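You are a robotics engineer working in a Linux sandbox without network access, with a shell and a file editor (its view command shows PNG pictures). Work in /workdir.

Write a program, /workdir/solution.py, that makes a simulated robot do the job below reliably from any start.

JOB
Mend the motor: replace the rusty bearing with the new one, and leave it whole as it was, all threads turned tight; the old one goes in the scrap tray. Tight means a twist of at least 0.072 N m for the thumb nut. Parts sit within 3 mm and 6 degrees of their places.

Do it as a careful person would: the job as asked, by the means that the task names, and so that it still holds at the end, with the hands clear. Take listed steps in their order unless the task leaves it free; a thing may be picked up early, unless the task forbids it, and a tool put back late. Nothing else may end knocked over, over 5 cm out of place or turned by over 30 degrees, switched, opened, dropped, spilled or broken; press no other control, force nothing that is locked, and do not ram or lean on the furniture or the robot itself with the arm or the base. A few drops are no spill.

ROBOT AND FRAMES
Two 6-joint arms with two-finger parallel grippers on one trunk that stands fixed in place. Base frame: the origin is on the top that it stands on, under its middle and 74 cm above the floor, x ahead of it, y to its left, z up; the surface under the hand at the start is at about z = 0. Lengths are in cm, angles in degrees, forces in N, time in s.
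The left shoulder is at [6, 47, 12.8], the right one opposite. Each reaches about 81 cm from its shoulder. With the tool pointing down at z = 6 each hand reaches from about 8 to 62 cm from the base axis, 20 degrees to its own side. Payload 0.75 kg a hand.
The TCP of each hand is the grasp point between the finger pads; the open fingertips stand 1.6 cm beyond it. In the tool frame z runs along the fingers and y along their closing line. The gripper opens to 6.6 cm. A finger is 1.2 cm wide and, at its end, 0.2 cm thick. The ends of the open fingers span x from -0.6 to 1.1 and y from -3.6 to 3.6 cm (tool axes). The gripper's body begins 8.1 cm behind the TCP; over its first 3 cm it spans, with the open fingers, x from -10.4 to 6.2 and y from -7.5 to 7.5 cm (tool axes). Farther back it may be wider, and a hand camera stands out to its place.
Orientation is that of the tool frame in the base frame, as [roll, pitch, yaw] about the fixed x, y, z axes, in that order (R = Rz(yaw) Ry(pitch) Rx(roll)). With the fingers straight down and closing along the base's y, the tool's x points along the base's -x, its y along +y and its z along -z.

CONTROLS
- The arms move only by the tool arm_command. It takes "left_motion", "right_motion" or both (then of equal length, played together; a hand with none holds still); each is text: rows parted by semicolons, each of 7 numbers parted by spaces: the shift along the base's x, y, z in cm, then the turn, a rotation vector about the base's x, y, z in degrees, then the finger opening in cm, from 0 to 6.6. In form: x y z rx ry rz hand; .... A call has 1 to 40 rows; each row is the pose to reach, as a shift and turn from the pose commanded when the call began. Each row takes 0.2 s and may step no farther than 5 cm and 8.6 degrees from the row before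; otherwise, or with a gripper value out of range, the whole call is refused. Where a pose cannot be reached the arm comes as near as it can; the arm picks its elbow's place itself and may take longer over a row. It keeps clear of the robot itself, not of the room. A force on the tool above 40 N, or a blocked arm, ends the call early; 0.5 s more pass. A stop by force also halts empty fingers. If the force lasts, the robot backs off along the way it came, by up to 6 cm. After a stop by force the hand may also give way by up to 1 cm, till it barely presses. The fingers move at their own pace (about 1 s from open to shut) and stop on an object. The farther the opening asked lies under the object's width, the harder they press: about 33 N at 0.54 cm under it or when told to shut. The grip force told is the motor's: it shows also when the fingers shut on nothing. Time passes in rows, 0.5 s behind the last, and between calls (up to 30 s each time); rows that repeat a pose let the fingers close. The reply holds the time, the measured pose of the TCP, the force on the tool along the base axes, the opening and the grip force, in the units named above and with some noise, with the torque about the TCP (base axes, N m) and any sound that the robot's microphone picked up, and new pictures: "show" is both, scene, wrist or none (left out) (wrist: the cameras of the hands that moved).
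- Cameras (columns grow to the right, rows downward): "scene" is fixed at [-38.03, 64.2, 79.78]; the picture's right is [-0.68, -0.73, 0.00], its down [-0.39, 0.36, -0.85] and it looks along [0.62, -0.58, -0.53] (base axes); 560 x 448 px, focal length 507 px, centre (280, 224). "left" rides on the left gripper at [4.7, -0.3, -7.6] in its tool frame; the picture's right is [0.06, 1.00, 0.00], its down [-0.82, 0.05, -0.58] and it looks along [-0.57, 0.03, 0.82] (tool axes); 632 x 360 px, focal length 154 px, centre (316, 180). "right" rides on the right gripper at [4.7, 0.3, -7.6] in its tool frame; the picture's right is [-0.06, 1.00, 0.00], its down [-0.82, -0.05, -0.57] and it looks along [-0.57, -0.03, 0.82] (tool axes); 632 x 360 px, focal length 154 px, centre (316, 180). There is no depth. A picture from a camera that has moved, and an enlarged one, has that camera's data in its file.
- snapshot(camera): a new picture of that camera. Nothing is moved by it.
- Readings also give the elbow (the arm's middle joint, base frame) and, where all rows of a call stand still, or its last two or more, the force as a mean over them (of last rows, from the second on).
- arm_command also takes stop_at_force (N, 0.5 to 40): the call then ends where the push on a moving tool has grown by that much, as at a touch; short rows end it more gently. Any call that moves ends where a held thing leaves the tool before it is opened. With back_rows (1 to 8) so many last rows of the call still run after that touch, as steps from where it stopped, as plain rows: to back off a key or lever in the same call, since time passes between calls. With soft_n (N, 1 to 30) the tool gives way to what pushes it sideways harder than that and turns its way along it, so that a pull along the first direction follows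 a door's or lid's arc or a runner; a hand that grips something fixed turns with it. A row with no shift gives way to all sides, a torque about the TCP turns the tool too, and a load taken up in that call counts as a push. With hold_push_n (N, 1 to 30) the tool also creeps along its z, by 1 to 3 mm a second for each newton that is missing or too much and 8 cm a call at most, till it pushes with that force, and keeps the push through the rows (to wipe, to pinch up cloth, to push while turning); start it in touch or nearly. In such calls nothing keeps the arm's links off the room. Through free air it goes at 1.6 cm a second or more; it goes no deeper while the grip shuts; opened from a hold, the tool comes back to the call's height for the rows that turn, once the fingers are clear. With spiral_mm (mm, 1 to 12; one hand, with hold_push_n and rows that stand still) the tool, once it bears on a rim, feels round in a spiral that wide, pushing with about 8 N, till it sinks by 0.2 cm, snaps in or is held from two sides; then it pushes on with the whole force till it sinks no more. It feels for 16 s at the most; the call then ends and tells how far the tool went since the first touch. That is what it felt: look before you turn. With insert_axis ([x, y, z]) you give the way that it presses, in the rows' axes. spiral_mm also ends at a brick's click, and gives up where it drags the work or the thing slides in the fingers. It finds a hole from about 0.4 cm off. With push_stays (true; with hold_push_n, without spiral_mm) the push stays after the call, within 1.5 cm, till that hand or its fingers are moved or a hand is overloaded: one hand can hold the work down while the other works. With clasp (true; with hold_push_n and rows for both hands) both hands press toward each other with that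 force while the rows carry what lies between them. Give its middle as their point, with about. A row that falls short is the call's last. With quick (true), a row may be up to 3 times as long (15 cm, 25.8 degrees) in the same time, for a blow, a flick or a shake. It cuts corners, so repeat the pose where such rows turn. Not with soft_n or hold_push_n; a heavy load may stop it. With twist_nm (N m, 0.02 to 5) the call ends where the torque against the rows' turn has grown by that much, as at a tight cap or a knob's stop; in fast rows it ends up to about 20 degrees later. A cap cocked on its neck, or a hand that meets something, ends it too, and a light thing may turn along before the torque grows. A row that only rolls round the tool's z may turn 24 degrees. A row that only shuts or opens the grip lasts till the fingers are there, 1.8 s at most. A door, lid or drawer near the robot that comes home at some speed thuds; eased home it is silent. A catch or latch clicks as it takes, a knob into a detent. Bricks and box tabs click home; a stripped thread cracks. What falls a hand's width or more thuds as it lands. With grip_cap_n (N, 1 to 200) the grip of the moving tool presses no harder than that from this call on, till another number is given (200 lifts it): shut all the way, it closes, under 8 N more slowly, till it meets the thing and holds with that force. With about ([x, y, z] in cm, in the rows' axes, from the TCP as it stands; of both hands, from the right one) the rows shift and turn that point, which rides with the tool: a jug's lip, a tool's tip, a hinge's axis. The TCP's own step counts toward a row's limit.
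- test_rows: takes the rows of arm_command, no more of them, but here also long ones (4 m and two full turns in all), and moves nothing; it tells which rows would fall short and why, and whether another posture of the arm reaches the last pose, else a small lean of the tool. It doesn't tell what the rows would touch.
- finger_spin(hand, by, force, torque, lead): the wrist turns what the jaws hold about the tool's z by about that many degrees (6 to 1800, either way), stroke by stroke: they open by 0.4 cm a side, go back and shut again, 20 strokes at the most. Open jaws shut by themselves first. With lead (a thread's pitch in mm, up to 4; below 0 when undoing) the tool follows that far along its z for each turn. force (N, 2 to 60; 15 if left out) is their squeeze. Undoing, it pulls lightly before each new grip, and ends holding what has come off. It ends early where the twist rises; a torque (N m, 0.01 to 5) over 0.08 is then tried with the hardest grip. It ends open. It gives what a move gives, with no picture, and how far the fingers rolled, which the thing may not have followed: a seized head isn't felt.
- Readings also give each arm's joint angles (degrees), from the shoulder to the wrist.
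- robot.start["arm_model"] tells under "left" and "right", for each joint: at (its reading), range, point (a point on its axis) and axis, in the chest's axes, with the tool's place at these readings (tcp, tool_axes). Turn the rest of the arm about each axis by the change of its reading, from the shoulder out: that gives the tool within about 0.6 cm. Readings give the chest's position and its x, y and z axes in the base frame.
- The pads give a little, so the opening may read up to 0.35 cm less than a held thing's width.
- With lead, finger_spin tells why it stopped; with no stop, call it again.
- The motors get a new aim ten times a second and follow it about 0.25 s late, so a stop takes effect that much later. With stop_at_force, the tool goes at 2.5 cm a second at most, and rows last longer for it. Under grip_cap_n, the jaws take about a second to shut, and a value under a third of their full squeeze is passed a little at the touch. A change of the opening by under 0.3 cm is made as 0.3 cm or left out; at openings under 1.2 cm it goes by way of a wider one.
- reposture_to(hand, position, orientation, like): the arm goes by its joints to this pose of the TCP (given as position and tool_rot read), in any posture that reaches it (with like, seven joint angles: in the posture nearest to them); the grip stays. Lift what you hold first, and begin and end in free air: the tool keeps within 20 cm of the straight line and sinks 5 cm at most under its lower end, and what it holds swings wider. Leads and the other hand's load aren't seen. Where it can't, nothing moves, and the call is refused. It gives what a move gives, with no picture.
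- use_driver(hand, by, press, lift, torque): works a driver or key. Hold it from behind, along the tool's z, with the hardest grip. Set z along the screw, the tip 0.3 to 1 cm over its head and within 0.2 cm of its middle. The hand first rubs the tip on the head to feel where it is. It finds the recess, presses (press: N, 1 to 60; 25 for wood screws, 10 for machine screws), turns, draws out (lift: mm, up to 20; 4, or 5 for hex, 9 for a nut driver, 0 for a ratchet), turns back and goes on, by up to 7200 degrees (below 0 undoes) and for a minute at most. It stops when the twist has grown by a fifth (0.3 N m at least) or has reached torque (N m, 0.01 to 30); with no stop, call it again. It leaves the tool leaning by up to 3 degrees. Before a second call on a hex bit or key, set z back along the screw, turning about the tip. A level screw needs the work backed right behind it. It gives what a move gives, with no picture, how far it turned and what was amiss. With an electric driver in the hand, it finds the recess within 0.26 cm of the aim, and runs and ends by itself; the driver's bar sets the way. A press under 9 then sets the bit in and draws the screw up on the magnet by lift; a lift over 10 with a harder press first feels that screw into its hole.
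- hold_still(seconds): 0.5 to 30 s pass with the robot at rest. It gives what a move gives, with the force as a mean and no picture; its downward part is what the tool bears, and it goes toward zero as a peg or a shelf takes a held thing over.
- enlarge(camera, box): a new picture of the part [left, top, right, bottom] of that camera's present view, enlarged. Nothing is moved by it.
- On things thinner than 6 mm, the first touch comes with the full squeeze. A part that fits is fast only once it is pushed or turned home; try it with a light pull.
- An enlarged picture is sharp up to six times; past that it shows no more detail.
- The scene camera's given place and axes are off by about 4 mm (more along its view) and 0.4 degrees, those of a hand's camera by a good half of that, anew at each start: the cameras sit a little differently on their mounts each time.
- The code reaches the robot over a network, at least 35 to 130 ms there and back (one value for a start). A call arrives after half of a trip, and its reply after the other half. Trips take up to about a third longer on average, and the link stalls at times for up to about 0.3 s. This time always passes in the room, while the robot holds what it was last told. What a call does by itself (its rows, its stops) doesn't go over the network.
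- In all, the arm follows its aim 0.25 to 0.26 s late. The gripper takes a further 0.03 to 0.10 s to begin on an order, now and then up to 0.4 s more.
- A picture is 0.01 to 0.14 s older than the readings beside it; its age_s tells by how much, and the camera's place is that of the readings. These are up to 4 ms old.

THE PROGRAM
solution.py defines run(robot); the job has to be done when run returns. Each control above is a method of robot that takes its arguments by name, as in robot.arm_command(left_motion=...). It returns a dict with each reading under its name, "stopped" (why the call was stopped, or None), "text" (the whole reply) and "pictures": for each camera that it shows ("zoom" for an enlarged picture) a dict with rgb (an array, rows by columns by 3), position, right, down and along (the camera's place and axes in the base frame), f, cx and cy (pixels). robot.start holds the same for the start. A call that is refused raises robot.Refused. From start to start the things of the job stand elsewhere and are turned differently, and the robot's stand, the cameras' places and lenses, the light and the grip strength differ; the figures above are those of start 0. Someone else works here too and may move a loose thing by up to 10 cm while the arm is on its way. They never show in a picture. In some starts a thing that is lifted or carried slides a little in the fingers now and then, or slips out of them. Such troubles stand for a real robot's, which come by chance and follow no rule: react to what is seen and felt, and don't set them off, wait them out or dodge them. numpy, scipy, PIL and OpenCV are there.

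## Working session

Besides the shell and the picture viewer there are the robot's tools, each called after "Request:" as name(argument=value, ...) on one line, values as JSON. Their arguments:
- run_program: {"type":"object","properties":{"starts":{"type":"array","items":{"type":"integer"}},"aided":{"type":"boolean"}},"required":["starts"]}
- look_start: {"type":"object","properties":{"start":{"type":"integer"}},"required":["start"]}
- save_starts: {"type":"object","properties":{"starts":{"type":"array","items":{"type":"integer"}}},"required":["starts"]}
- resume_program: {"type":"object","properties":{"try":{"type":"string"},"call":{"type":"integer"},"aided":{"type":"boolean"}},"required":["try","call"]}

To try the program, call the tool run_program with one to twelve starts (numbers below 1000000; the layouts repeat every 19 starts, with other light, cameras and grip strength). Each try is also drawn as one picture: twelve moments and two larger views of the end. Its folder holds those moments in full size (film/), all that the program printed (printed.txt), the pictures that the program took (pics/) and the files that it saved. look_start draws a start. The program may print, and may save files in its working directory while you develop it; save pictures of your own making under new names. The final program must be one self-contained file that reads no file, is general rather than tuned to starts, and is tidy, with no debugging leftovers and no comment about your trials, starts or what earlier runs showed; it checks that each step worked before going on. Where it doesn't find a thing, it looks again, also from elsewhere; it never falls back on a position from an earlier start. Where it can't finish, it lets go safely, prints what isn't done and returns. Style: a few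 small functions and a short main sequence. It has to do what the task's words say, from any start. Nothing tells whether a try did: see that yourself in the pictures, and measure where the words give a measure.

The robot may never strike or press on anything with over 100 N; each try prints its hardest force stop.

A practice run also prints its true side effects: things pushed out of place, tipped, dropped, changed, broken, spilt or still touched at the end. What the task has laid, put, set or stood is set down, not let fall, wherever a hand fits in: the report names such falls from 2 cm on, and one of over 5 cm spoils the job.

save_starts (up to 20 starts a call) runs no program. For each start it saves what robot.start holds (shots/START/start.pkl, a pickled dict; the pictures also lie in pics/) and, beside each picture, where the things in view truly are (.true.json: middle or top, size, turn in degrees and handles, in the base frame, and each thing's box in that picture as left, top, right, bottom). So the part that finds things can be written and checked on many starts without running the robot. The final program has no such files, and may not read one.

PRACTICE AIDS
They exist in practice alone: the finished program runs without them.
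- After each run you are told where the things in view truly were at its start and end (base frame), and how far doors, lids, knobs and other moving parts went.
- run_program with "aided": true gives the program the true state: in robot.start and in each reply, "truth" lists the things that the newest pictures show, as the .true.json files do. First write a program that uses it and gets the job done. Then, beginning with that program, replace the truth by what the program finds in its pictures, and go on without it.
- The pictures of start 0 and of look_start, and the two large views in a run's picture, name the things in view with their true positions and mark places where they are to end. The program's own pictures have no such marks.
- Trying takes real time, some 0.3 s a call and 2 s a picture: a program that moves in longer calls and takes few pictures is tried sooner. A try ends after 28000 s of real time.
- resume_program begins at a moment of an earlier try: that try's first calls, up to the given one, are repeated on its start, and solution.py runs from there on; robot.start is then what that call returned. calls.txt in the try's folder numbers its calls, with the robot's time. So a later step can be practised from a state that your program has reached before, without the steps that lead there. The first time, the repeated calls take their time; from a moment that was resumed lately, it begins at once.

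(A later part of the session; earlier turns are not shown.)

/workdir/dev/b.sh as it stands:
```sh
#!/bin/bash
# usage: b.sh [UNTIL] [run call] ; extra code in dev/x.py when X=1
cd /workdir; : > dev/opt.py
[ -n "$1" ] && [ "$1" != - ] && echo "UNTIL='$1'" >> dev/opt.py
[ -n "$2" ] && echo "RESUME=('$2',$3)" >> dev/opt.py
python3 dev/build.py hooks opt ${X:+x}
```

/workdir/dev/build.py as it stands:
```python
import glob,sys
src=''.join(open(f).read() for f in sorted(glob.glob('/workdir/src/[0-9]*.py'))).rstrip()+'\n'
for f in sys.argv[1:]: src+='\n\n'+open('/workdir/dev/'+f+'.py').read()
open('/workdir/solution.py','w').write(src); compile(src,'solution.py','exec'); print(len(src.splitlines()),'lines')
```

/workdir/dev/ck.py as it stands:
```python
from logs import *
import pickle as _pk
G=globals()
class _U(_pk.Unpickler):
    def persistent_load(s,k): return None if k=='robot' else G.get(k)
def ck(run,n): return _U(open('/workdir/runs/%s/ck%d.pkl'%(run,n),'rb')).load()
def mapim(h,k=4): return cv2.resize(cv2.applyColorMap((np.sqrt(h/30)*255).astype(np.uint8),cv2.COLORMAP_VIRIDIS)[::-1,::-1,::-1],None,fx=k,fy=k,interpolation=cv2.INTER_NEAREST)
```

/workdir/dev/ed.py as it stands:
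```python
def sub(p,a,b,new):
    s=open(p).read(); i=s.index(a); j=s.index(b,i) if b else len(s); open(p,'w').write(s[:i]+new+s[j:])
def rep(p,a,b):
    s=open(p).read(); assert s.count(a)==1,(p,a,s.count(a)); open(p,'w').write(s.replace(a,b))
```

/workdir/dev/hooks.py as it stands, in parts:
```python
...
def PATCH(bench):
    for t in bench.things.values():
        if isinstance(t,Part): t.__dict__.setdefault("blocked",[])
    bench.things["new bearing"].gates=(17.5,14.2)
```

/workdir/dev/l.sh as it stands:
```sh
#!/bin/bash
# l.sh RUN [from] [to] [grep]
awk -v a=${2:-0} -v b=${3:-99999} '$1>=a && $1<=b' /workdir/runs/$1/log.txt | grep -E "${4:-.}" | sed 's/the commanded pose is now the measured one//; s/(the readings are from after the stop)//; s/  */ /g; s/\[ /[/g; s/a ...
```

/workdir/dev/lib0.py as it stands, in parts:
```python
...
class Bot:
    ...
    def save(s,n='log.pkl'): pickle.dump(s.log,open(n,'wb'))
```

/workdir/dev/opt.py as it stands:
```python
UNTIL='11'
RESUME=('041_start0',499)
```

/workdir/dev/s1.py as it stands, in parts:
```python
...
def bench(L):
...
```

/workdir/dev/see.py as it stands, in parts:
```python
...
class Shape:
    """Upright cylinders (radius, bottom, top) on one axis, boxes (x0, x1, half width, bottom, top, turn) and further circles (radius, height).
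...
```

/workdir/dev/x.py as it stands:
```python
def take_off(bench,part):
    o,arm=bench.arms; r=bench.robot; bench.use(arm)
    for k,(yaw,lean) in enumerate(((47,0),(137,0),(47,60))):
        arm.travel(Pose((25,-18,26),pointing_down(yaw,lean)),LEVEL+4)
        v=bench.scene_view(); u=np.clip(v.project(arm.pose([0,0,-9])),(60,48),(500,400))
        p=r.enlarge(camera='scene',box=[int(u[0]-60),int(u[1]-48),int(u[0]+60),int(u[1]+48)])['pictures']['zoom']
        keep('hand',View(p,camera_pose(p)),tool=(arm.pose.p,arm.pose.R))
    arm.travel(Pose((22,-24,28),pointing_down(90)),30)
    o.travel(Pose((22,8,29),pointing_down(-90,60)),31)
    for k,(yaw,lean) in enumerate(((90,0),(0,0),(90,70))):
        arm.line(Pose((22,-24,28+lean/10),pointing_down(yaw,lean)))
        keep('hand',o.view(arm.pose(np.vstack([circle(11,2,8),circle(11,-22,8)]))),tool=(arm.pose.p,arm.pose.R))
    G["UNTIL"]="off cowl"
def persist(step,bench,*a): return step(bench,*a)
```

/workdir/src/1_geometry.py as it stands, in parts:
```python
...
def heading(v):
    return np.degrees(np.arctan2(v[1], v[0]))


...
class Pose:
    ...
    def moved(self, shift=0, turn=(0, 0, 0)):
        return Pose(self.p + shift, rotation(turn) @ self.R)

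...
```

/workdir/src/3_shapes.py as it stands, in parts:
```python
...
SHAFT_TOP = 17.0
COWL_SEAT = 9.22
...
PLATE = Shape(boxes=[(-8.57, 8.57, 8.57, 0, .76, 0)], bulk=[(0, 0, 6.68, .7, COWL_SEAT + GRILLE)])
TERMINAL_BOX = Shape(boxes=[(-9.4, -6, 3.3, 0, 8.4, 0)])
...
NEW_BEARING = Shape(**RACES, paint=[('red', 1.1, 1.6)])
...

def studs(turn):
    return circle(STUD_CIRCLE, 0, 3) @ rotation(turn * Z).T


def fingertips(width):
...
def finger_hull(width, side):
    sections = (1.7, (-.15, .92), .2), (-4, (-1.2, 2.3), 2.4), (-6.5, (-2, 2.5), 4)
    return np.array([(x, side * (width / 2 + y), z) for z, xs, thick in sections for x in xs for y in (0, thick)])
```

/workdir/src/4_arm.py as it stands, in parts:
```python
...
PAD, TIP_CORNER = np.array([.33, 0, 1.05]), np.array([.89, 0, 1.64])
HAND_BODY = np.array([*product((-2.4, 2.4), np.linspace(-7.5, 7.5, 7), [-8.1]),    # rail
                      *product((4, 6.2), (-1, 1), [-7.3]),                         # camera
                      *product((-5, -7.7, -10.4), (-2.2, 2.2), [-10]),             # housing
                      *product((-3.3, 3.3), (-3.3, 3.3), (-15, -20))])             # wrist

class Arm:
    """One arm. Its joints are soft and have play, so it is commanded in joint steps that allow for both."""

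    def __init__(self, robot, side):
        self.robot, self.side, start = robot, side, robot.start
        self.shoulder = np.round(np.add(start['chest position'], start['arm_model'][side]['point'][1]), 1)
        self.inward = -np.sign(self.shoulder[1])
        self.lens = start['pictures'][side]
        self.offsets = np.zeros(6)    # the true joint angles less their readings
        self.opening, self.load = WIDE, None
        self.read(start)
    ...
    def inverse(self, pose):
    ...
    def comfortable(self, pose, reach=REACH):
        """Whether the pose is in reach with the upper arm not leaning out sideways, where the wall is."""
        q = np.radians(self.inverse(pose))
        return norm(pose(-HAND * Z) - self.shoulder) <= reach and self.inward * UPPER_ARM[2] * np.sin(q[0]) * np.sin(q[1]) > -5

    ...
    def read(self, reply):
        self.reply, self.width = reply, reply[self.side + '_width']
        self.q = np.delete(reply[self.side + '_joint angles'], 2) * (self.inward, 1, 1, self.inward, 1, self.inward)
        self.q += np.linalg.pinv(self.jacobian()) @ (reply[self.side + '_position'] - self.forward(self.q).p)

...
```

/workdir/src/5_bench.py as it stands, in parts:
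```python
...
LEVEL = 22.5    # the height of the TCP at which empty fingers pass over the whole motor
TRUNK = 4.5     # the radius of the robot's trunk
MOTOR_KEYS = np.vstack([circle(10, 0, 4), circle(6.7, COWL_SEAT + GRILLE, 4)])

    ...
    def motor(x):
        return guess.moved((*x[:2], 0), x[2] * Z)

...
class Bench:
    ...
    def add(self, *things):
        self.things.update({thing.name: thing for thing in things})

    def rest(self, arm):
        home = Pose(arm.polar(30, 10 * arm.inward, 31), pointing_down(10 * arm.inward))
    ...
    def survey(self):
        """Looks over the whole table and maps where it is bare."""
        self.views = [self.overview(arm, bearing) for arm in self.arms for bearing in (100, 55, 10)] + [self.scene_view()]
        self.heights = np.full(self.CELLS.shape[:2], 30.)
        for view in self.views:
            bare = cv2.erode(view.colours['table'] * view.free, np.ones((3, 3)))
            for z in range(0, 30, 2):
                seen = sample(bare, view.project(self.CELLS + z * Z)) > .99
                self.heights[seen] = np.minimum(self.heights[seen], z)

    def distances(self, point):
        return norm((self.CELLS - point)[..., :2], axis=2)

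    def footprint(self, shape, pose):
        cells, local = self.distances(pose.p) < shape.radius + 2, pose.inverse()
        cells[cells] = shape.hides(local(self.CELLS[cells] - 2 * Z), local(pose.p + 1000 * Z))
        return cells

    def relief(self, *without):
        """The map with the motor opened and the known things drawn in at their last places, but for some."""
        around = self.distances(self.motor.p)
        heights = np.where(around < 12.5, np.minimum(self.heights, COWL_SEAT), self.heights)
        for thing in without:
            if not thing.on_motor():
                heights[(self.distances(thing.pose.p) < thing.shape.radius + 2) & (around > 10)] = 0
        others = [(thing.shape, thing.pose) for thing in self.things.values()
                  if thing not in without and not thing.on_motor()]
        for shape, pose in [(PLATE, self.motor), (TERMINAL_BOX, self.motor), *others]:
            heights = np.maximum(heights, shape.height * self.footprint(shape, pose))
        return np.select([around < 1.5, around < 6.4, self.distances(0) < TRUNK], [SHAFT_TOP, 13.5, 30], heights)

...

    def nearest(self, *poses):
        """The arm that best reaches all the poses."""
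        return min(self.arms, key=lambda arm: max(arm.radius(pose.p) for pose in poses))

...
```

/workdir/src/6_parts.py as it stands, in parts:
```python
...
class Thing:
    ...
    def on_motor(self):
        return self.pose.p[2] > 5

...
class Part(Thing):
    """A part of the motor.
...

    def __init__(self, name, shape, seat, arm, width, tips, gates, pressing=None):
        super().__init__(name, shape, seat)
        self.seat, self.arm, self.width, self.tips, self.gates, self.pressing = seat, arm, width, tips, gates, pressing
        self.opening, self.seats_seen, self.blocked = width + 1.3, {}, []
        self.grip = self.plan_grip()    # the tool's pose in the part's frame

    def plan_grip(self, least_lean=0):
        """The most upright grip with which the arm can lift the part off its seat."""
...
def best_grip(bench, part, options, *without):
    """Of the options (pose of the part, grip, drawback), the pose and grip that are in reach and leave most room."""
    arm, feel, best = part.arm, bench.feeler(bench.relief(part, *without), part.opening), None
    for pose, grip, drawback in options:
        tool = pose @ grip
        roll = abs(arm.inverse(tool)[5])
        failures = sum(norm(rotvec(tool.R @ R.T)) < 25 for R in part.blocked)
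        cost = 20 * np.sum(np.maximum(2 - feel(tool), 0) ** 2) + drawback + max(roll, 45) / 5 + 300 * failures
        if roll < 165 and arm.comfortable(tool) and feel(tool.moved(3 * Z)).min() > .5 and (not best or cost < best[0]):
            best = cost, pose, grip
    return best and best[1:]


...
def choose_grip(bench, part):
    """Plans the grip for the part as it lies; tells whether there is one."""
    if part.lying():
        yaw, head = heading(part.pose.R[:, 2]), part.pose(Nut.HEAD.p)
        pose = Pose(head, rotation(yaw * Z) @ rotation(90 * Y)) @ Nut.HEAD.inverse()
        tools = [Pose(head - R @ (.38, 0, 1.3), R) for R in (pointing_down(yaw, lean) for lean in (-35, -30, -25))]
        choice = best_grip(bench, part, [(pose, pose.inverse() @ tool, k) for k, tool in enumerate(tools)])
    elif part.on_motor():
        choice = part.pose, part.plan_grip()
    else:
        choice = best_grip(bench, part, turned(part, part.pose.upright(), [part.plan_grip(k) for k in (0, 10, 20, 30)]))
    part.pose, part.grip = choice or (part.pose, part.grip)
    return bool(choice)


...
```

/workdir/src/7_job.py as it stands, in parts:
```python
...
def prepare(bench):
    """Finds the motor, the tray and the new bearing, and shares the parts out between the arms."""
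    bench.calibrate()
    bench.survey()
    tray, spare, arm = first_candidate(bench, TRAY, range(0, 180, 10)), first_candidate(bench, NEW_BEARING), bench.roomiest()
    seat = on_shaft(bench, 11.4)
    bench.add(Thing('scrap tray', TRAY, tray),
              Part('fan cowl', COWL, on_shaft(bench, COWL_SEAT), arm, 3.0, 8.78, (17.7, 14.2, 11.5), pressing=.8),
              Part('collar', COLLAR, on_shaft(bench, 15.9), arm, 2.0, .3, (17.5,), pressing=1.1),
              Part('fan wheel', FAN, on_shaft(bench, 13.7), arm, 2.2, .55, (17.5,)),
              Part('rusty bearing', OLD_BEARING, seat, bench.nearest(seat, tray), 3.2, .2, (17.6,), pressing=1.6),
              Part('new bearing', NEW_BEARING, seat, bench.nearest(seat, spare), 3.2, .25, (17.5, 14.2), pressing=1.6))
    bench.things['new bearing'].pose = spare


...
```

View /tmp/m.png

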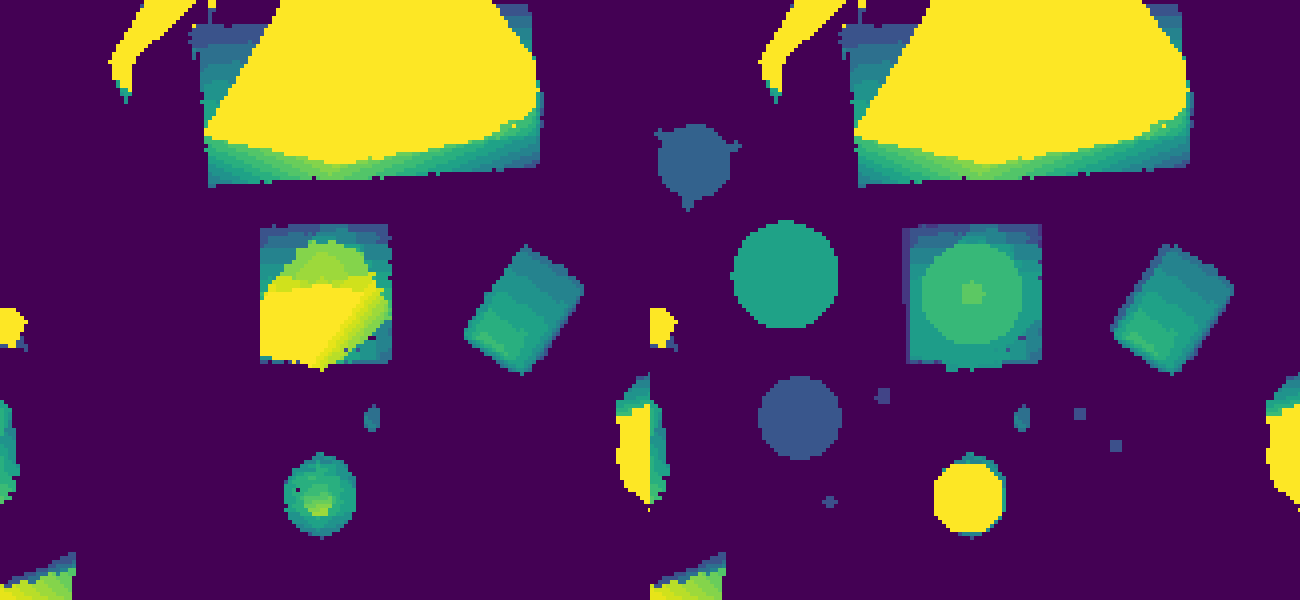

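```bash
cd /workdir && python3 - <<'E'
exec(open('dev/ed.py').read())
p='src/5_bench.py'
rep(p,"TRUNK = 4.5     # the radius of the robot's trunk\n","")
rep(p,"""        self.things.update({thing.name: thing for thing in things})
""","""        self.things.update({thing.name: thing for thing in things})
        self.heights = self.cleared_of(things)
""")
rep(p,"""                self.heights[seen] = np.minimum(self.heights[seen], z)
""","""                self.heights[seen] = np.minimum(self.heights[seen], z)
        self.heights = self.cleared_of(self.things.values())
""")
sub(p,"    def relief(self","    def nearest(self",'''    def cleared_of(self, things):
        """The map without those of the things that are on the table."""
        heights, beside_motor = self.heights.copy(), self.distances(self.motor.p) > 10
        for thing in things:
            if not thing.on_motor():
                heights[beside_motor & (self.distances(thing.pose.p) < thing.shape.radius + 2)] = 0
        return heights

    def relief(self, *without):
        """The map with the motor as it is now and the known things drawn in at their last places, but for some."""
        heights, around = self.cleared_of(without), self.distances(self.motor.p)
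        heights = np.select([around < 1, around < 6.4, around < 12.5], [SHAFT_TOP, 13.5, np.minimum(heights, COWL_SEAT)], heights)
        others = [(thing.shape, thing.pose) for thing in self.things.values() if thing not in without]
        for shape, pose in [(TRUNK, Pose()), (MAST, Pose()), (PLATE, self.motor), (TERMINAL_BOX, self.motor), *others]:
            heights = np.maximum(heights, (pose.p[2] + shape.height) * self.footprint(shape, pose))
        return heights

    def feeler(self, heights, opening):
        """A function that tells how far the points of a hand in some pose stay outside all that stands on the map."""
        free, corner, size = np.arange(.5, 32) > heights[..., None], self.CELLS[0, 0] + Z / 2, (self.CELL, self.CELL, 1)
        field = distance_transform_edt(free, size) - distance_transform_edt(~free, size)
        hand = np.vstack([HAND_BODY, finger_hull(opening, -1), finger_hull(opening, 1)])
        return lambda tool: map_coordinates(field, ((tool(hand) - corner) / size).T, order=1, mode='nearest')

''')
p='src/3_shapes.py'
rep(p,"\n\n\ndef studs","\nTRUNK, MAST = Shape([(4.5, 0, 12.5)]), Shape(boxes=[(-14, 1.5, 2, 0, 30, 0)])\n\n\ndef studs")
p='src/4_arm.py'
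sub(p,"HAND_BODY =","\n\nclass Arm",'''HAND_BODY = np.array([*product((-2.4, 0, 2.4), np.linspace(-7.5, 7.5, 7), [-8.1]),    # rail
                      *product((4, 6.2), (-1, 1), [-7.3]),                            # camera
                      *product((-5, -7.7, -10.4), (-2.2, 0, 2.2), [-10]),             # housing
                      *product((-3.3, 3.3), (-3.3, 3.3), (-15, -20))])                # wrist
''')
p='src/6_parts.py'
rep(p,"cost = 20 * np.sum(np.maximum(2 - feel(tool), 0) ** 2) +","cost = 8 * np.sum(np.maximum(2 - feel(tool), 0) ** 4) +")
rep(p,"for k in (0, 10, 20, 30)]","for k in (0, 10, 20, -10, 30, -20)]")
p='src/7_job.py'
rep(p,"""              Part('new bearing', NEW_BEARING, seat, bench.nearest(seat, spare), 3.2, .25, (17.5, 14.2), pressing=1.6))
    bench.things['new bearing'].pose = spare
""","""              Part('new bearing', NEW_BEARING, seat, bench.nearest(seat, spare), 3.2, .25, (17.5, 14.2), 1.6, spare))
""")
p='src/6_parts.py'
rep(p,"gates, pressing=None):\n        super().__init__(name, shape, seat)","gates, pressing=None, pose=None):\n        super().__init__(name, shape, pose or seat)")
E
cd dev; cat > a_.py <<'E'
from ck import *
from PIL import Image
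ims=[]
b,_,_=ck('041_start0',499)
for t in b.things.values(): t.__dict__.setdefault('blocked',[])
b.heights=b.cleared_of(b.things.values())
p=b.things['new bearing']; p.pose=Pose((14.3,.3,.2))
t0=time.time(); h=b.relief(p); ims+= [mapim(h)[100:700,200:850]]
feel=b.feeler(h,p.opening); print(time.time()-t0)
for k in (0,10,20,30,-10,-20):
    g=p.plan_grip(k); row=[]
    for t in range(-180,180,15):
        tool=p.pose.moved(turn=t*Z)@g; d=feel(tool)
        row.append('%d:%.1f%s'%(heading(-tool.R[:,0]),d.min(),'' if p.arm.comfortable(tool) and abs(p.arm.inverse(tool)[5])<165 else 'x'))
    print(k,' '.join(row))
for xy in [(14.3,.3),(14.3,5),(15,-7),(18,-11),(25,-11.3),(25,10),(35.8,0),(7,0),(9,0),(5,-5),(11,0)]:
    p.pose=Pose((*xy,0)); ok=choose_grip(b,p); tool=p.tool(); print(xy,ok,'yaw %.0f lean %.0f'%(heading(-tool.R[:,0]),-np.degrees(np.arcsin(tool.R[2,0]))),'%.1f'%feel(tool).min())
Image.fromarray(np.hstack(ims)).save('/tmp/m.png')
E
python3 a_.py
```

```text
0.6247560977935791
0 -112:-3.2x -97:-2.8x -82:-3.1 -67:-3.1 -52:-2.4 -37:-2.1 -22:-2.3 -7:-2.3 7:-2.3 22:-2.2 37:-2.2 52:-2.8 67:-3.2 82:-3.0 97:-3.1 112:-3.2 127:-3.0 142:-2.0 157:-1.3 172:-1.5 -172:-1.5 -157:-1.6 -142:-2.5 -127:-3.1
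10 -112:-3.5x -97:-2.8x -82:-3.0 -67:-2.7 -52:-1.7 -37:-1.0 -22:-1.1 -7:-1.0 7:-1.0 22:-1.1 37:-1.6 52:-2.3 67:-2.8 82:-3.0 97:-3.0 112:-3.6 127:-3.5 142:-2.7 157:-2.6 172:-2.9 -172:-2.9 -157:-2.1 -142:-3.1 -127:-3.6
20 -112:-3.4x -97:-2.9x -82:-2.8x -67:-1.9 -52:-0.9 -37:-0.8 -22:-0.2 -7:0.7 7:0.9 22:0.7 37:-0.8 52:-1.7 67:-2.5 82:-2.9 97:-3.0 112:-4.0 127:-4.1 142:-3.4 157:-4.0 172:-4.4 -172:-4.4 -157:-3.2 -142:-3.9 -127:-4.4
30 -112:-3.4x -97:-3.0x -82:-2.3x -67:-1.2 -52:-0.8 -37:-0.8 -22:-0.4 -7:-1.1 7:-0.6 22:-0.9 37:-0.2 52:-1.1 67:-2.0 82:-2.7 97:-3.0 112:-3.9 127:-5.3 142:-4.1 157:-5.2 172:-6.0 -172:-5.9 -157:-4.6 -142:-4.7 -127:-4.8x
-10 -112:-3.2x -97:-2.8x -82:-3.1 -67:-3.1 -52:-2.4 -37:-2.1 -22:-2.3 -7:-2.3 7:-2.3 22:-2.2 37:-2.2 52:-2.8 67:-3.2 82:-3.0 97:-3.1 112:-3.2 127:-3.0 142:-2.0 157:-1.3 172:-1.5 -172:-1.5 -157:-1.6 -142:-2.5 -127:-3.1
-20 -112:-3.2x -97:-2.8x -82:-3.1 -67:-3.1 -52:-2.4 -37:-2.1 -22:-2.3 -7:-2.3 7:-2.3 22:-2.2 37:-2.2 52:-2.8 67:-3.2 82:-3.0 97:-3.1 112:-3.2 127:-3.0 142:-2.0 157:-1.3 172:-1.5 -172:-1.5 -157:-1.6 -142:-2.5 -127:-3.1
(14.3, 0.3) True yaw 7 lean 20 0.9
(14.3, 5) True yaw -8 lean 20 1.4
(15, -7) True yaw 7 lean 20 1.2
(18, -11) True yaw 67 lean 20 1.3
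(25, -11.3) True yaw 82 lean 20 1.1
(25, 10) False yaw 67 lean 20 -3.8
(35.8, 0) False yaw 67 lean 20 -4.7
(7, 0) True yaw 157 lean 30 0.2
(9, 0) True yaw 142 lean 10 0.4
(5, -5) True yaw 127 lean 30 1.2
(11, 0) True yaw 37 lean 10 1.0
```

```bash
cd /workdir && python3 - <<'E'
exec(open('dev/ed.py').read())
rep('dev/hooks.py','''    bench.things["new bearing"].gates=(17.5,14.2)''','''    bench.things["new bearing"].gates=(17.5,14.2); bench.heights=bench.cleared_of(bench.things.values())''')
E
dev/b.sh -
```

```text
1378 lines
```

Request:
run_program(starts=[0,7,13,1,5,18], aided=true)

```text
start 0: the program ran to its end; ended at 1315 s after 963 calls; force stops 4, the hardest at 55 N; side effects: none; picture: runs/045_start0/film.png
truly, at the start (base frame, cm): new bearing middle [9.5, -6.6, 0.8], turned -85.0 degrees; fan wheel middle [25.0, -1.0, 14.8], turned -90.0 degrees; fan cowl middle [25.0, -1.0, 14.3], turned -90.0 degrees; scrap tray top [22.8, -25.6, 0.4], turned 146.0 degrees; scrap tray middle [22.8, -25.6, 1.4], turned 146.0 degrees; leaflet middle [49.1, -6.4, 13.3], turned -87.0 degrees
truly, at the end (base frame, cm): new bearing middle [25.0, -1.0, 12.2], turned -115.0 degrees; end shield middle [25.7, -1.0, 12.1], turned -91.0 degrees; fan wheel middle [10.9, 21.6, 1.1], turned -102.0 degrees; thumb nut middle [-7.1, -15.5, 0.8], turned -179.0 degrees; thumb nut middle [22.3, 3.7, 12.5], turned 177.0 degrees; thumb nut middle [30.4, -1.0, 12.5], turned -107.0 degrees; fan collar middle [12.2, 10.9, 0.6], turned -101.0 degrees; fan cowl middle [28.1, 23.4, 5.1], turned -69.0 degrees; rusty bearing middle [23.4, -25.9, 1.2], turned -89.0 degrees; scrap tray top [22.8, -25.5, 0.4], turned 146.0 degrees; scrap tray middle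 [22.8, -25.5, 1.4], turned 146.0 degrees; leaflet middle [49.1, -6.4, 13.3], turned -87.0 degrees
GAVE UP in do up the third thumb nut stopped in row 3 (right hand): the force on the tool passed its limit at 53 N (the readings are from after the stop); the commanded pose is now the measured one
['627 the first thumb nut is not between the fingers', '917 the hand met something', '926 the hand met something', '948 the fingers did not get the third thumb nut', '953 stopped in row 3 (right hand): the force on the to', '958 stopped in row 3 (right hand): the force on the to']

start 7: the program ran to its end; ended at 1063 s after 773 calls; force stops 2, the hardest at 44 N; side effects: none; picture: runs/045_start7/film.png
truly, at the start (base frame, cm): new bearing middle [22.4, 17.4, 0.8], turned -71.0 degrees; fan wheel middle [20.0, 4.0, 14.8], turned -90.0 degrees; thumb nut middle [25.4, 4.0, 12.5], turned -90.0 degrees; thumb nut middle [17.3, 8.7, 12.5], turned -90.0 degrees; fan cowl middle [20.0, 4.0, 14.3], turned -90.0 degrees; scrap tray top [25.9, -15.0, 0.4], turned 114.0 degrees; scrap tray middle [25.9, -15.0, 1.4], turned 114.0 degrees; leaflet middle [46.6, 7.2, 13.3], turned -90.0 degrees
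truly, at the end (base frame, cm): end shield middle [20.7, 4.0, 12.1], turned -90.0 degrees; fan wheel middle [33.7, 36.9, 1.1], turned -36.0 degrees; thumb nut middle [25.5, 23.2, 0.9], turned -88.0 degrees; thumb nut middle [24.2, 29.4, 0.9], turned -57.0 degrees; thumb nut middle [10.0, -12.9, 0.9], turned -105.0 degrees; fan collar middle [19.7, 23.8, 0.6], turned -77.0 degrees; fan cowl middle [-0.3, 18.2, 5.1], turned -117.0 degrees; rusty bearing middle [26.1, -14.3, 1.2], turned -91.0 degrees; scrap tray top [26.0, -15.0, 0.4], turned 114.0 degrees; scrap tray middle [26.0, -15.0, 1.4], turned 114.0 degrees; leaflet middle [48.5, 7.2, 13.3], turned -92.0 degrees
GAVE UP in fit the end shield the end shield was not found
['557 stopped in row 6 (left hand): the held thing left ', '667 the end shield is not home', '702 the end shield was not found', '733 the end shield was not found', '741 stopped in row 4 (left hand): the force on the too', '771 the end shield was not found']

start 13: the program ran to its end; ended at 1392 s after 1018 calls; force stops 1, the hardest at 40 N; side effects: none; picture: runs/045_start13/film.png
truly, at the start (base frame, cm): new bearing middle [17.5, -2.3, 0.8], turned 57.0 degrees; fan wheel middle [35.0, 4.0, 14.8], turned -90.0 degrees; fan cowl middle [35.0, 4.0, 14.3], turned -90.0 degrees; scrap tray top [39.5, -14.5, 0.4], turned 36.0 degrees; scrap tray middle [39.5, -14.5, 1.4], turned 36.0 degrees; leaflet middle [62.2, 6.3, 13.3], turned -88.0 degrees
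truly, at the end (base frame, cm): fan wheel middle [35.0, 4.0, 14.8], turned -90.0 degrees; thumb nut middle [40.4, 4.0, 12.5], turned -115.0 degrees; thumb nut middle [32.3, 8.7, 12.5], turned -116.0 degrees; thumb nut middle [32.3, -0.7, 12.5], turned -133.0 degrees; fan cowl middle [35.0, 4.0, 14.3], turned -91.0 degrees; rusty bearing middle [39.6, -14.5, 1.2], turned -90.0 degrees; scrap tray top [39.5, -14.5, 0.4], turned 36.0 degrees; scrap tray middle [39.5, -14.5, 1.4], turned 36.0 degrees
finished take the hands away 1018 1392.2
[]

start 1: the program ran to its end; ended at 1394 s after 1056 calls; force stops 0; side effects: none; picture: runs/045_start1/film.png
truly, at the start (base frame, cm): new bearing middle [26.3, -12.2, 0.8], turned -168.0 degrees; fan wheel middle [30.0, 4.0, 14.8], turned -90.0 degrees; thumb nut middle [27.3, -0.7, 12.5], turned -90.0 degrees; fan cowl middle [30.0, 4.0, 14.3], turned -90.0 degrees; scrap tray top [37.4, -21.8, 0.4], turned -65.0 degrees; scrap tray middle [37.4, -21.8, 1.4], turned -65.0 degrees; leaflet middle [53.3, 12.6, 13.3], turned -88.0 degrees
truly, at the end (base frame, cm): fan wheel middle [30.0, 4.0, 14.8], turned -91.0 degrees; thumb nut middle [35.4, 4.0, 12.5], turned -129.0 degrees; thumb nut middle [27.3, 8.7, 12.5], turned -135.0 degrees; thumb nut middle [27.3, -0.7, 12.5], turned -125.0 degrees; fan cowl middle [30.0, 4.0, 14.3], turned -92.0 degrees; rusty bearing middle [37.4, -21.7, 1.2], turned -90.0 degrees; scrap tray top [37.4, -21.8, 0.4], turned -65.0 degrees; scrap tray middle [37.4, -21.8, 1.4], turned -65.0 degrees; leaflet middle [53.3, 12.6, 13.3], turned -88.0 degrees
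finished take the hands away 1056 1394.0
[]

start 5: the program ran to its end; ended at 1509 s after 1099 calls; force stops 1, the hardest at 40 N; side effects: none; picture: runs/045_start5/film.png
truly, at the start (base frame, cm): new bearing middle [20.4, -3.3, 0.8], turned 157.0 degrees; fan wheel middle [35.0, 4.0, 14.8], turned -90.0 degrees; fan cowl middle [35.0, 4.0, 14.3], turned -90.0 degrees; scrap tray top [28.6, -24.4, 0.4], turned -117.0 degrees; scrap tray middle [28.6, -24.4, 1.4], turned -117.0 degrees; leaflet middle [60.8, 12.3, 13.3], turned -94.0 degrees
truly, at the end (base frame, cm): end shield middle [35.7, 4.0, 12.1], turned -91.0 degrees; fan wheel middle [35.0, 4.0, 14.8], turned -90.0 degrees; thumb nut middle [40.4, 4.0, 12.5], turned 174.0 degrees; thumb nut middle [32.3, 8.7, 12.5], turned -113.0 degrees; thumb nut middle [32.3, -0.7, 12.5], turned -131.0 degrees; fan collar middle [35.0, 4.0, 16.5], turned -95.0 degrees; fan cowl middle [35.0, 4.0, 14.3], turned -90.0 degrees; rusty bearing middle [28.3, -23.7, 1.2], turned -90.0 degrees; scrap tray top [28.0, -24.1, 0.4], turned -117.0 degrees; scrap tray middle [28.0, -24.1, 1.4], turned -117.0 degrees; leaflet middle [60.8, 12.3, 13.3], turned -94.0 degrees
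finished take the hands away 1099 1508.6
['227 the fingers slipped off the first thumb nut', '380 stopped in row 7 (right hand): the force on the to', '498 stopped in row 8 (left hand): the held thing left ']

start 18: the program ran to its end; ended at 1315 s after 1036 calls; force stops 0; side effects: none; picture: runs/045_start18/film.png
truly, at the start (base frame, cm): new bearing middle [22.5, 16.2, 0.8], turned 100.0 degrees; fan wheel middle [30.0, 4.0, 14.8], turned -90.0 degrees; fan cowl middle [30.0, 4.0, 14.3], turned -90.0 degrees; scrap tray top [28.7, -33.4, 0.4], turned -79.0 degrees; scrap tray middle [28.7, -33.4, 1.4], turned -79.0 degrees; leaflet middle [54.8, 7.8, 13.3], turned -94.0 degrees
truly, at the end (base frame, cm): new bearing middle [30.0, 4.0, 12.2], turned 147.0 degrees; fan wheel middle [30.0, 4.0, 14.8], turned -90.0 degrees; thumb nut middle [27.3, 8.7, 12.5], turned -102.0 degrees; thumb nut middle [27.3, -0.7, 12.5], turned -107.0 degrees; fan cowl middle [30.0, 4.0, 14.3], turned -93.0 degrees; rusty bearing middle [28.9, -33.6, 1.2], turned -104.0 degrees; scrap tray top [28.9, -33.6, 0.4], turned -79.0 degrees; scrap tray middle [28.9, -33.6, 1.4], turned -79.0 degrees
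finished take the hands away 1036 1315.1
['613 the end shield is not home']
```

```bash
cd /workdir; dev/l.sh 045_start0 870 970; echo; dev/l.sh 045_start0 600 660
```

```text
 890 1208.7 survey
 894 1215.8 MISS third r 2 [29.48 -19.38 0. ] tilt [0. 0.] yaw 0.0 0.00/0.00 rel [0.31 0.3 5.67] w3.02 true [30.4, -1.0] foot 11.6 tilt 0 yaw -107.0
 899 1224.7 look* third r 2 [5.82 -21.88 0.68] tilt [9.1 56.6] yaw 81.1 0.61/1.00 rel [1.34 -0.74 4.96] w3.02 true [5.2, -21.4] foot 0.0 tilt 90 yaw -16.0
 903 1232.8 look third r 2 [5.72 -22.13 0.56] tilt [14.2 55.5] yaw 75.9 0.72/1.00 rel [0.13 -0.04 5.22] w3.02 true [5.2, -21.4] foot 0.0 tilt 90 yaw -16.0
 905 1236.2 look third r 0.5 [5.64 -22.08 0.61] tilt [14.6 55.4] yaw 75.8 0.70/1.00 rel [1.21 0.02 2.18] w3.02 true [5.2, -21.4] foot 0.0 tilt 90 yaw -16.0
 909 1239.5 go err [0.05 -0.03 0.51] 0.8
 912 1241.4 look third r 0.4 [5.81 -22.24 2.18] tilt [14.1 55.5] yaw -122.4 0.82/1.00 rel [1.26 -0.07 2.13] w1.53 true [5.3, -21.6] foot 1.2 tilt 91 yaw -10.0
 912 1241.4 park third [11.5 -6. 0. ]
 916 1251.8 look third r 0.4 [11.95 -6.27 3.93] tilt [0.9 11.2] yaw 82.4 0.75/1.00 rel [1.27 -0.08 2.1 ] w1.51 true [11.9, -6.7] foot 3.3 tilt 12 yaw -87.0
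 917 1252.8 TROUBLE the hand met something
 921 1256.7 look* third r 0.4 [8.08 -6.84 11.86] tilt [5.8 16.5] yaw 92.7 0.81/1.00 rel [1.27 -0.08 2.1 ] w1.51 true [7.2, -6.7] foot 11.5 tilt 18 yaw -76.0
 921 1256.7 park third [11.5 -6. 0. ]
 925 1264.0 look* third r 0.4 [11.73 -7.37 3.47] tilt [1.1 13.3] yaw 82.2 0.81/1.00 rel [1.26 0.06 2.11] w1.51 true [11.5, -7.8] foot 3.0 tilt 14 yaw -88.0
 926 1268.3 TROUBLE the hand met something
 930 1271.7 MISS third r 0.4 [16.03 -10.44 8.37] tilt [-2.6 23.4] yaw 69.1 0.46/1.00 rel [0.9 0.21 2.34] w1.51 true [15.4, -10.7] foot 8.5 tilt 12 yaw -93.0
 931 1271.7 look* third r 1 [16.66 -9.29 8.26] tilt [-8.8 7.6] yaw 72.1 0.56/1.00 rel [-0.08 -0.04 3.2 ] w1.51 true [15.4, -10.7] foot 8.6 tilt 12 yaw -93.0
 935 1283.5 look third r 0.4 [22.95 -5.2 14.81] tilt [-1. -0.5] yaw -0.4 0.61/1.00 rel [-0.12 -0.04 3.28] w1.51 true [21.0, -5.5] foot 15.0 tilt 9 yaw -167.0
 941 1291.7 push_down [20.62 -5.09 13.61] F [0.3 -0.7 6. ] w1.51
 942 1291.7 look third r 0.4 [22.79 -5.14 11.2 ] tilt [-1.3 -0.1] yaw -0.6 0.58/1.00 rel [-0.11 -0.03 3.25] w1.51 true [20.9, -5.5] foot 11.4 tilt 10 yaw -167.0
 944 1294.5 HEARD thud
 945 1294.5 MISS third r 0.6 [22.79 -5.17 11.17] tilt [-1.4 -0. ] yaw -0.6 0.00/0.00 rel [-0.16 -0.02 3.25] w3.00 true [30.4, -1.0] foot 11.6 tilt 0 yaw -107.0
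 948 1301.4 TROUBLE the fingers did not get the third
 951 1304.0 STOP  row 3 (right hand): the force on the tool passed its limit at 55 N ; 
 953 1305.8 TROUBLE stopped in row 3 (right hand): the force on the tool passed its limit at 55 N ; 
 956 1308.4 STOP  row 3 (right hand): the force on the tool passed its limit at 53 N ; 
 958 1310.2 TROUBLE stopped in row 3 (right hand): the force on the tool passed its limit at 53 N ; 
 961 1312.8 STOP  row 3 (right hand): the force on the tool passed its limit at 49 N ; 
 963 1314.7 TROUBLE stopped in row 3 (right hand): the force on the tool passed its limit at 49 N ; 

 604 783.9 look end shield l 0.4 [25.48 -0.6 17.77] tilt [-0.2 0.1] yaw 0.8 0.80/1.00 rel [0.54 0. 3.07] w4.22 true [25.7, -1.1] foot 17.6 tilt 0 yaw -90.0
 612 793.2 push_down [25.53 -0.93 15.7 ] F [-1.4 3.6 4.8] w4.22
 613 793.2 look end shield l 0.4 [25.47 -0.74 12.57] tilt [0.2 0.4] yaw 1.6 0.81/1.00 rel [0.58 -0. 3.05] w4.22 true [25.7, -1.1] foot 12.4 tilt 0 yaw -89.0
 616 795.5 look end shield l 0.6 [25.48 -0.61 10.92] tilt [0.3 0.8] yaw 0.3 0.65/1.00 rel [0.86 -0.02 4.51] w5.63 true [25.7, -1.0] foot 10.6 tilt 0 yaw -91.0
 617 796.8 ===== 13 do up the first
 625 811.3 look first r 2 [11.89 -13.83 0.18] tilt [-0.4 -0.7] yaw 17.8 0.80/1.00 rel [0.75 -0.19 5.55] w3.00 true [11.1, -14.4] foot 0.0 tilt 1 yaw -82.0
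 627 812.6 MISS first r 0.5 [11.89 -13.83 0.18] tilt [-0.4 -0.7] yaw 17.8 0.00/0.00 rel [0. 0.03 2.88] w3.00 
 627 812.6 TROUBLE the first is not between the fingers
 634 821.4 MISS first r 2 [11.89 -13.83 0.18] tilt [0. 0.] yaw -12.2 0.00/0.00 rel [0.25 -0.21 5.59] w3.00 true [12.4, -20.1] foot 0.0 tilt 0 yaw -92.0
 641 832.4 MISS* first r 2 [5.68 -21.83 0.54] tilt [20.9 53.3] yaw -112.2 0.58/1.00 rel [0.52 0.01 5.12] w3.00 true [5.2, -21.4] foot 0.0 tilt 90 yaw -16.0
 646 842.8 MISS* first r 2 [18. -25.22 0.82] tilt [-31.2 -48. ] yaw 57.1 0.46/1.00 rel [-0.78 0.62 4.64] w3.00 true [12.4, -20.1] foot 0.0 tilt 0 yaw -92.0
```

```bash
cd /workdir && dev/l.sh 045_start7 620 745; echo;  dev/l.sh 045_start18 570 660
```

```text
 620 814.4 strain -19 16.81 [20.35 3.2 17.1 ] F [-1.8 10.3 19.7] w1.60
 621 815.2 strain -22 16.80 [20.37 3.2 17.09] F [0.7 6.5 24.5] w1.62
 622 815.9 strain -25 16.79 [20.39 3.21 17.08] F [2.5 5.6 26.8] w1.62
 623 816.7 strain -28 16.78 [20.35 3.3 15.05] F [5.4 -4.5 17.7] w1.64
 624 818.2 STOP  row 5 (left hand): the force on the tool passed its limit at 44 N ; 
 626 820.1 strain -31 14.79 [20.31 3.43 14.93] F [-1. 0.6 5.4] w1.56
 630 822.9 look new bearing l 2 [20.07 3.81 11.66] tilt [-0.2 0.8] yaw 0.0 0.95/0.90 rel [0.46 -0.03 5.58] w4.48 true [20.0, 4.0] foot 11.4 tilt 0 yaw -85.0
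 632 824.5 look new bearing l 0.5 [20.08 3.81 11.64] tilt [-0. 0.7] yaw 0.0 0.90/0.88 rel [0.24 0.08 2.63] w4.48 true [20.0, 4.0] foot 11.4 tilt 0 yaw -85.0
 633 825.5 ===== 12 fit the end shield
 638 835.6 look end shield l 2 [30.45 52.6 0.31] tilt [-0.2 0.2] yaw 87.5 0.77/1.00 rel [0.54 -0.16 7.08] w5.56 true [30.0, 53.8] foot 0.0 tilt 0 yaw -2.0
 640 840.1 look end shield l 0.5 [30.45 52.65 0.32] tilt [-0.2 0.5] yaw 87.5 0.74/1.00 rel [0.25 0.14 3.3 ] w5.56 true [30.0, 53.8] foot 0.0 tilt 0 yaw -2.0
 647 846.7 grasp [30.8 52.85 3.25] F [0. 1. 4.1] w4.20
 649 847.6 look end shield l 0.4 [30.12 52.68 1.78] tilt [0.2 0.6] yaw 87.8 0.78/1.00 rel [0.46 0.01 2.95] w4.20 true [29.7, 53.8] foot 1.4 tilt 0 yaw -2.0
 654 857.0 look end shield l 0.4 [20.08 3.48 18.54] tilt [-0.6 1.1] yaw 2.5 0.78/1.00 rel [0.42 0. 2.95] w4.18 true [20.7, 3.6] foot 18.1 tilt 0 yaw -87.0
 656 858.4 look end shield l 0.4 [20.07 3.81 17.9 ] tilt [-0.1 0.4] yaw 0.1 0.80/1.00 rel [0.42 0. 2.95] w4.18 true [20.7, 3.9] foot 17.5 tilt 1 yaw -90.0
 662 866.4 push_down [20.25 3.3 15.82] F [-1.1 1.4 4.3] w4.18
 663 866.4 look end shield l 0.4 [20.18 3.7 12.91] tilt [-0.4 0.5] yaw -0.1 0.77/1.00 rel [0.44 0.01 2.93] w4.18 true [20.8, 3.8] foot 12.5 tilt 0 yaw -90.0
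 666 869.3 MISS end shield l 0.6 [20.12 3.81 11.92] tilt [-1.4 1.8] yaw -1.1 0.42/1.00 rel [0.58 -0. 4.11] w5.58 true [20.7, 4.0] foot 10.6 tilt 0 yaw -89.0
 667 870.6 TROUBLE the end shield is not home
 672 874.0 MISS end shield l 2 [19.77 4.59 13.74] tilt [-0.5 -0.4] yaw 0.6 0.44/1.00 rel [1.39 -0.04 5.86] w5.58 true [20.7, 4.0] foot 10.6 tilt 0 yaw -89.0
 698 933.6 survey
 702 951.2 MISS end shield l 2 [41.37 13.39 -0.82] tilt [0.1 0.1] yaw -40.2 0.24/0.64 rel [-0.02 1.09 7.73] w5.56 true [20.7, 4.0] foot 10.6 tilt 0 yaw -89.0
 702 951.2 TROUBLE the end shield was not found
 733 993.6 survey
 733 993.6 TROUBLE the end shield was not found
 739 1017.1 STOP  row 4 (left hand): the force on the tool passed its limit at 42 N ; 
 741 1019.0 TROUBLE stopped in row 4 (left hand): the force on the tool passed its limit at 42 N ; 

 572 749.3 look new bearing l 2 [29.89 3.76 11.62] tilt [0.1 0.4] yaw 0.0 0.95/0.92 rel [0.31 -0.01 5.54] w4.48 true [30.0, 4.0] foot 11.4 tilt 1 yaw 147.0
 574 750.8 look new bearing l 0.5 [29.86 3.74 11.57] tilt [0.4 0.2] yaw 0.0 0.88/0.92 rel [0.53 -0.11 2.53] w4.48 true [30.0, 4.0] foot 11.4 tilt 1 yaw 147.0
 575 751.9 ===== 12 fit the end shield
 581 762.3 look end shield l 2 [52.49 52.06 0.27] tilt [0. -0.2] yaw 66.7 0.84/1.00 rel [0.84 0.02 7.02] w5.58 true [52.7, 53.1] foot 0.0 tilt 0 yaw -23.0
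 583 767.0 look end shield l 0.5 [52.53 52.04 0.26] tilt [-0.2 -0.4] yaw 66.7 0.78/1.00 rel [0.22 -0.02 3.32] w5.58 true [52.7, 53.1] foot 0.0 tilt 0 yaw -23.0
 585 769.6 grasp [52.85 52.09 3.28] F [1.9 0.6 2.9] w4.20
 587 770.5 look end shield l 0.4 [52.16 52.04 1.16] tilt [0.6 -0.2] yaw 66.6 0.80/1.00 rel [0.33 0.02 3. ] w4.20 true [52.4, 53.1] foot 0.8 tilt 0 yaw -23.0
 593 780.2 look end shield l 0.4 [29.82 3.6 18.59] tilt [-0.2 0.2] yaw -4.8 0.77/1.00 rel [0.29 0.01 3.04] w4.18 true [30.7, 3.7] foot 18.3 tilt 0 yaw -94.0
 601 786.1 look end shield l 0.4 [29.83 3.84 17.82] tilt [0.1 -0.8] yaw -0.6 0.80/1.00 rel [0.29 0.01 3.04] w4.18 true [30.7, 4.0] foot 17.4 tilt 1 yaw -90.0
 608 794.7 push_down [30.03 3.43 15.86] F [-0.6 1.6 6.5] w4.18
 609 794.7 look end shield l 0.4 [29.92 3.65 12.83] tilt [-0.1 0.1] yaw -1.1 0.83/1.00 rel [0.34 0.02 3.02] w4.18 true [30.8, 3.8] foot 12.5 tilt 0 yaw -91.0
 612 797.1 look end shield l 0.6 [29.87 3.79 11.35] tilt [-0.6 1.2] yaw -0.5 0.51/1.00 rel [0.43 0.04 4.51] w5.58 true [30.7, 4.0] foot 10.6 tilt 0 yaw -90.0
 613 798.3 TROUBLE the end shield is not home
 618 801.9 look end shield l 2 [29.87 3.82 10.94] tilt [-0.1 0.1] yaw -0.6 0.86/1.00 rel [0.64 -0.01 7.35] w5.58 true [30.7, 4.0] foot 10.6 tilt 0 yaw -90.0
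 620 806.5 look end shield l 0.5 [29.87 3.79 10.9 ] tilt [-0.2 -0.1] yaw -0.4 0.81/0.90 rel [0.41 0. 3.21] w5.58 true [30.7, 4.0] foot 10.6 tilt 0 yaw -90.0
 625 811.2 grasp [30. 3.48 13.9 ] F [-1.2 4. 0.2] w4.20
 627 813.4 look end shield l 0.4 [29.85 3.78 18.15] tilt [-0.2 0.1] yaw -0.2 0.80/1.00 rel [0.35 -0. 3. ] w4.20 true [30.7, 4.0] foot 17.8 tilt 0 yaw -90.0
 629 814.4 look end shield l 0.4 [29.85 3.79 18.63] tilt [-0.4 0.1] yaw -0.3 0.80/1.00 rel [0.35 -0. 3.01] w4.20 true [30.7, 4.0] foot 18.3 tilt 0 yaw -90.0
 632 816.2 look end shield l 0.4 [29.86 3.76 17.82] tilt [0.1 -0.2] yaw -0.7 0.82/1.00 rel [0.35 -0. 3. ] w4.20 true [30.7, 3.9] foot 17.5 tilt 0 yaw -90.0
 638 824.0 push_down [30. 3.47 13.91] F [-1.7 3.2 7.4] w4.20
 639 824.0 look end shield l 0.4 [29.85 3.79 10.94] tilt [0. -0.3] yaw -0.3 0.80/0.88 rel [0.36 -0. 2.98] w4.20 true [30.7, 4.0] foot 10.6 tilt 0 yaw -90.0
 642 826.4 look end shield l 0.6 [29.84 3.82 10.93] tilt [-0. -0.3] yaw -0.4 0.79/1.00 rel [0.35 0. 3.02] w5.60 true [30.7, 4.0] foot 10.6 tilt 0 yaw -90.0
 643 827.5 ===== 13 do up the first
 647 833.3 look first l 2 [23.53 23.51 0.05] tilt [-0.8 0.8] yaw 2.8 0.86/1.00 rel [0.11 -0.12 5.86] w3.00 true [23.5, 23.8] foot 0.0 tilt 0 yaw -95.0
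 649 834.8 look first l 0.5 [23.55 23.45 0.03] tilt [-1.2 1.3] yaw 2.8 0.75/1.00 rel [-0.18 -0.04 2.71] w3.00 true [23.5, 23.8] foot 0.0 tilt 0 yaw -95.0
 653 837.9 look first l 0.4 [23.2 23.75 1.39] tilt [0.6 -0.6] yaw 2.9 0.77/1.00 rel [-0.01 0.01 2.46] w1.52 true [23.1, 24.1] foot 1.5 tilt 1 yaw -95.0
 657 843.3 look first l 0.4 [35.53 3.35 14.9 ] tilt [-2.2 1.4] yaw 0.1 0.76/1.00 rel [-0. 0.01 2.46] w1.52 true [35.5, 3.7] foot 14.8 tilt 3 yaw -98.0
```

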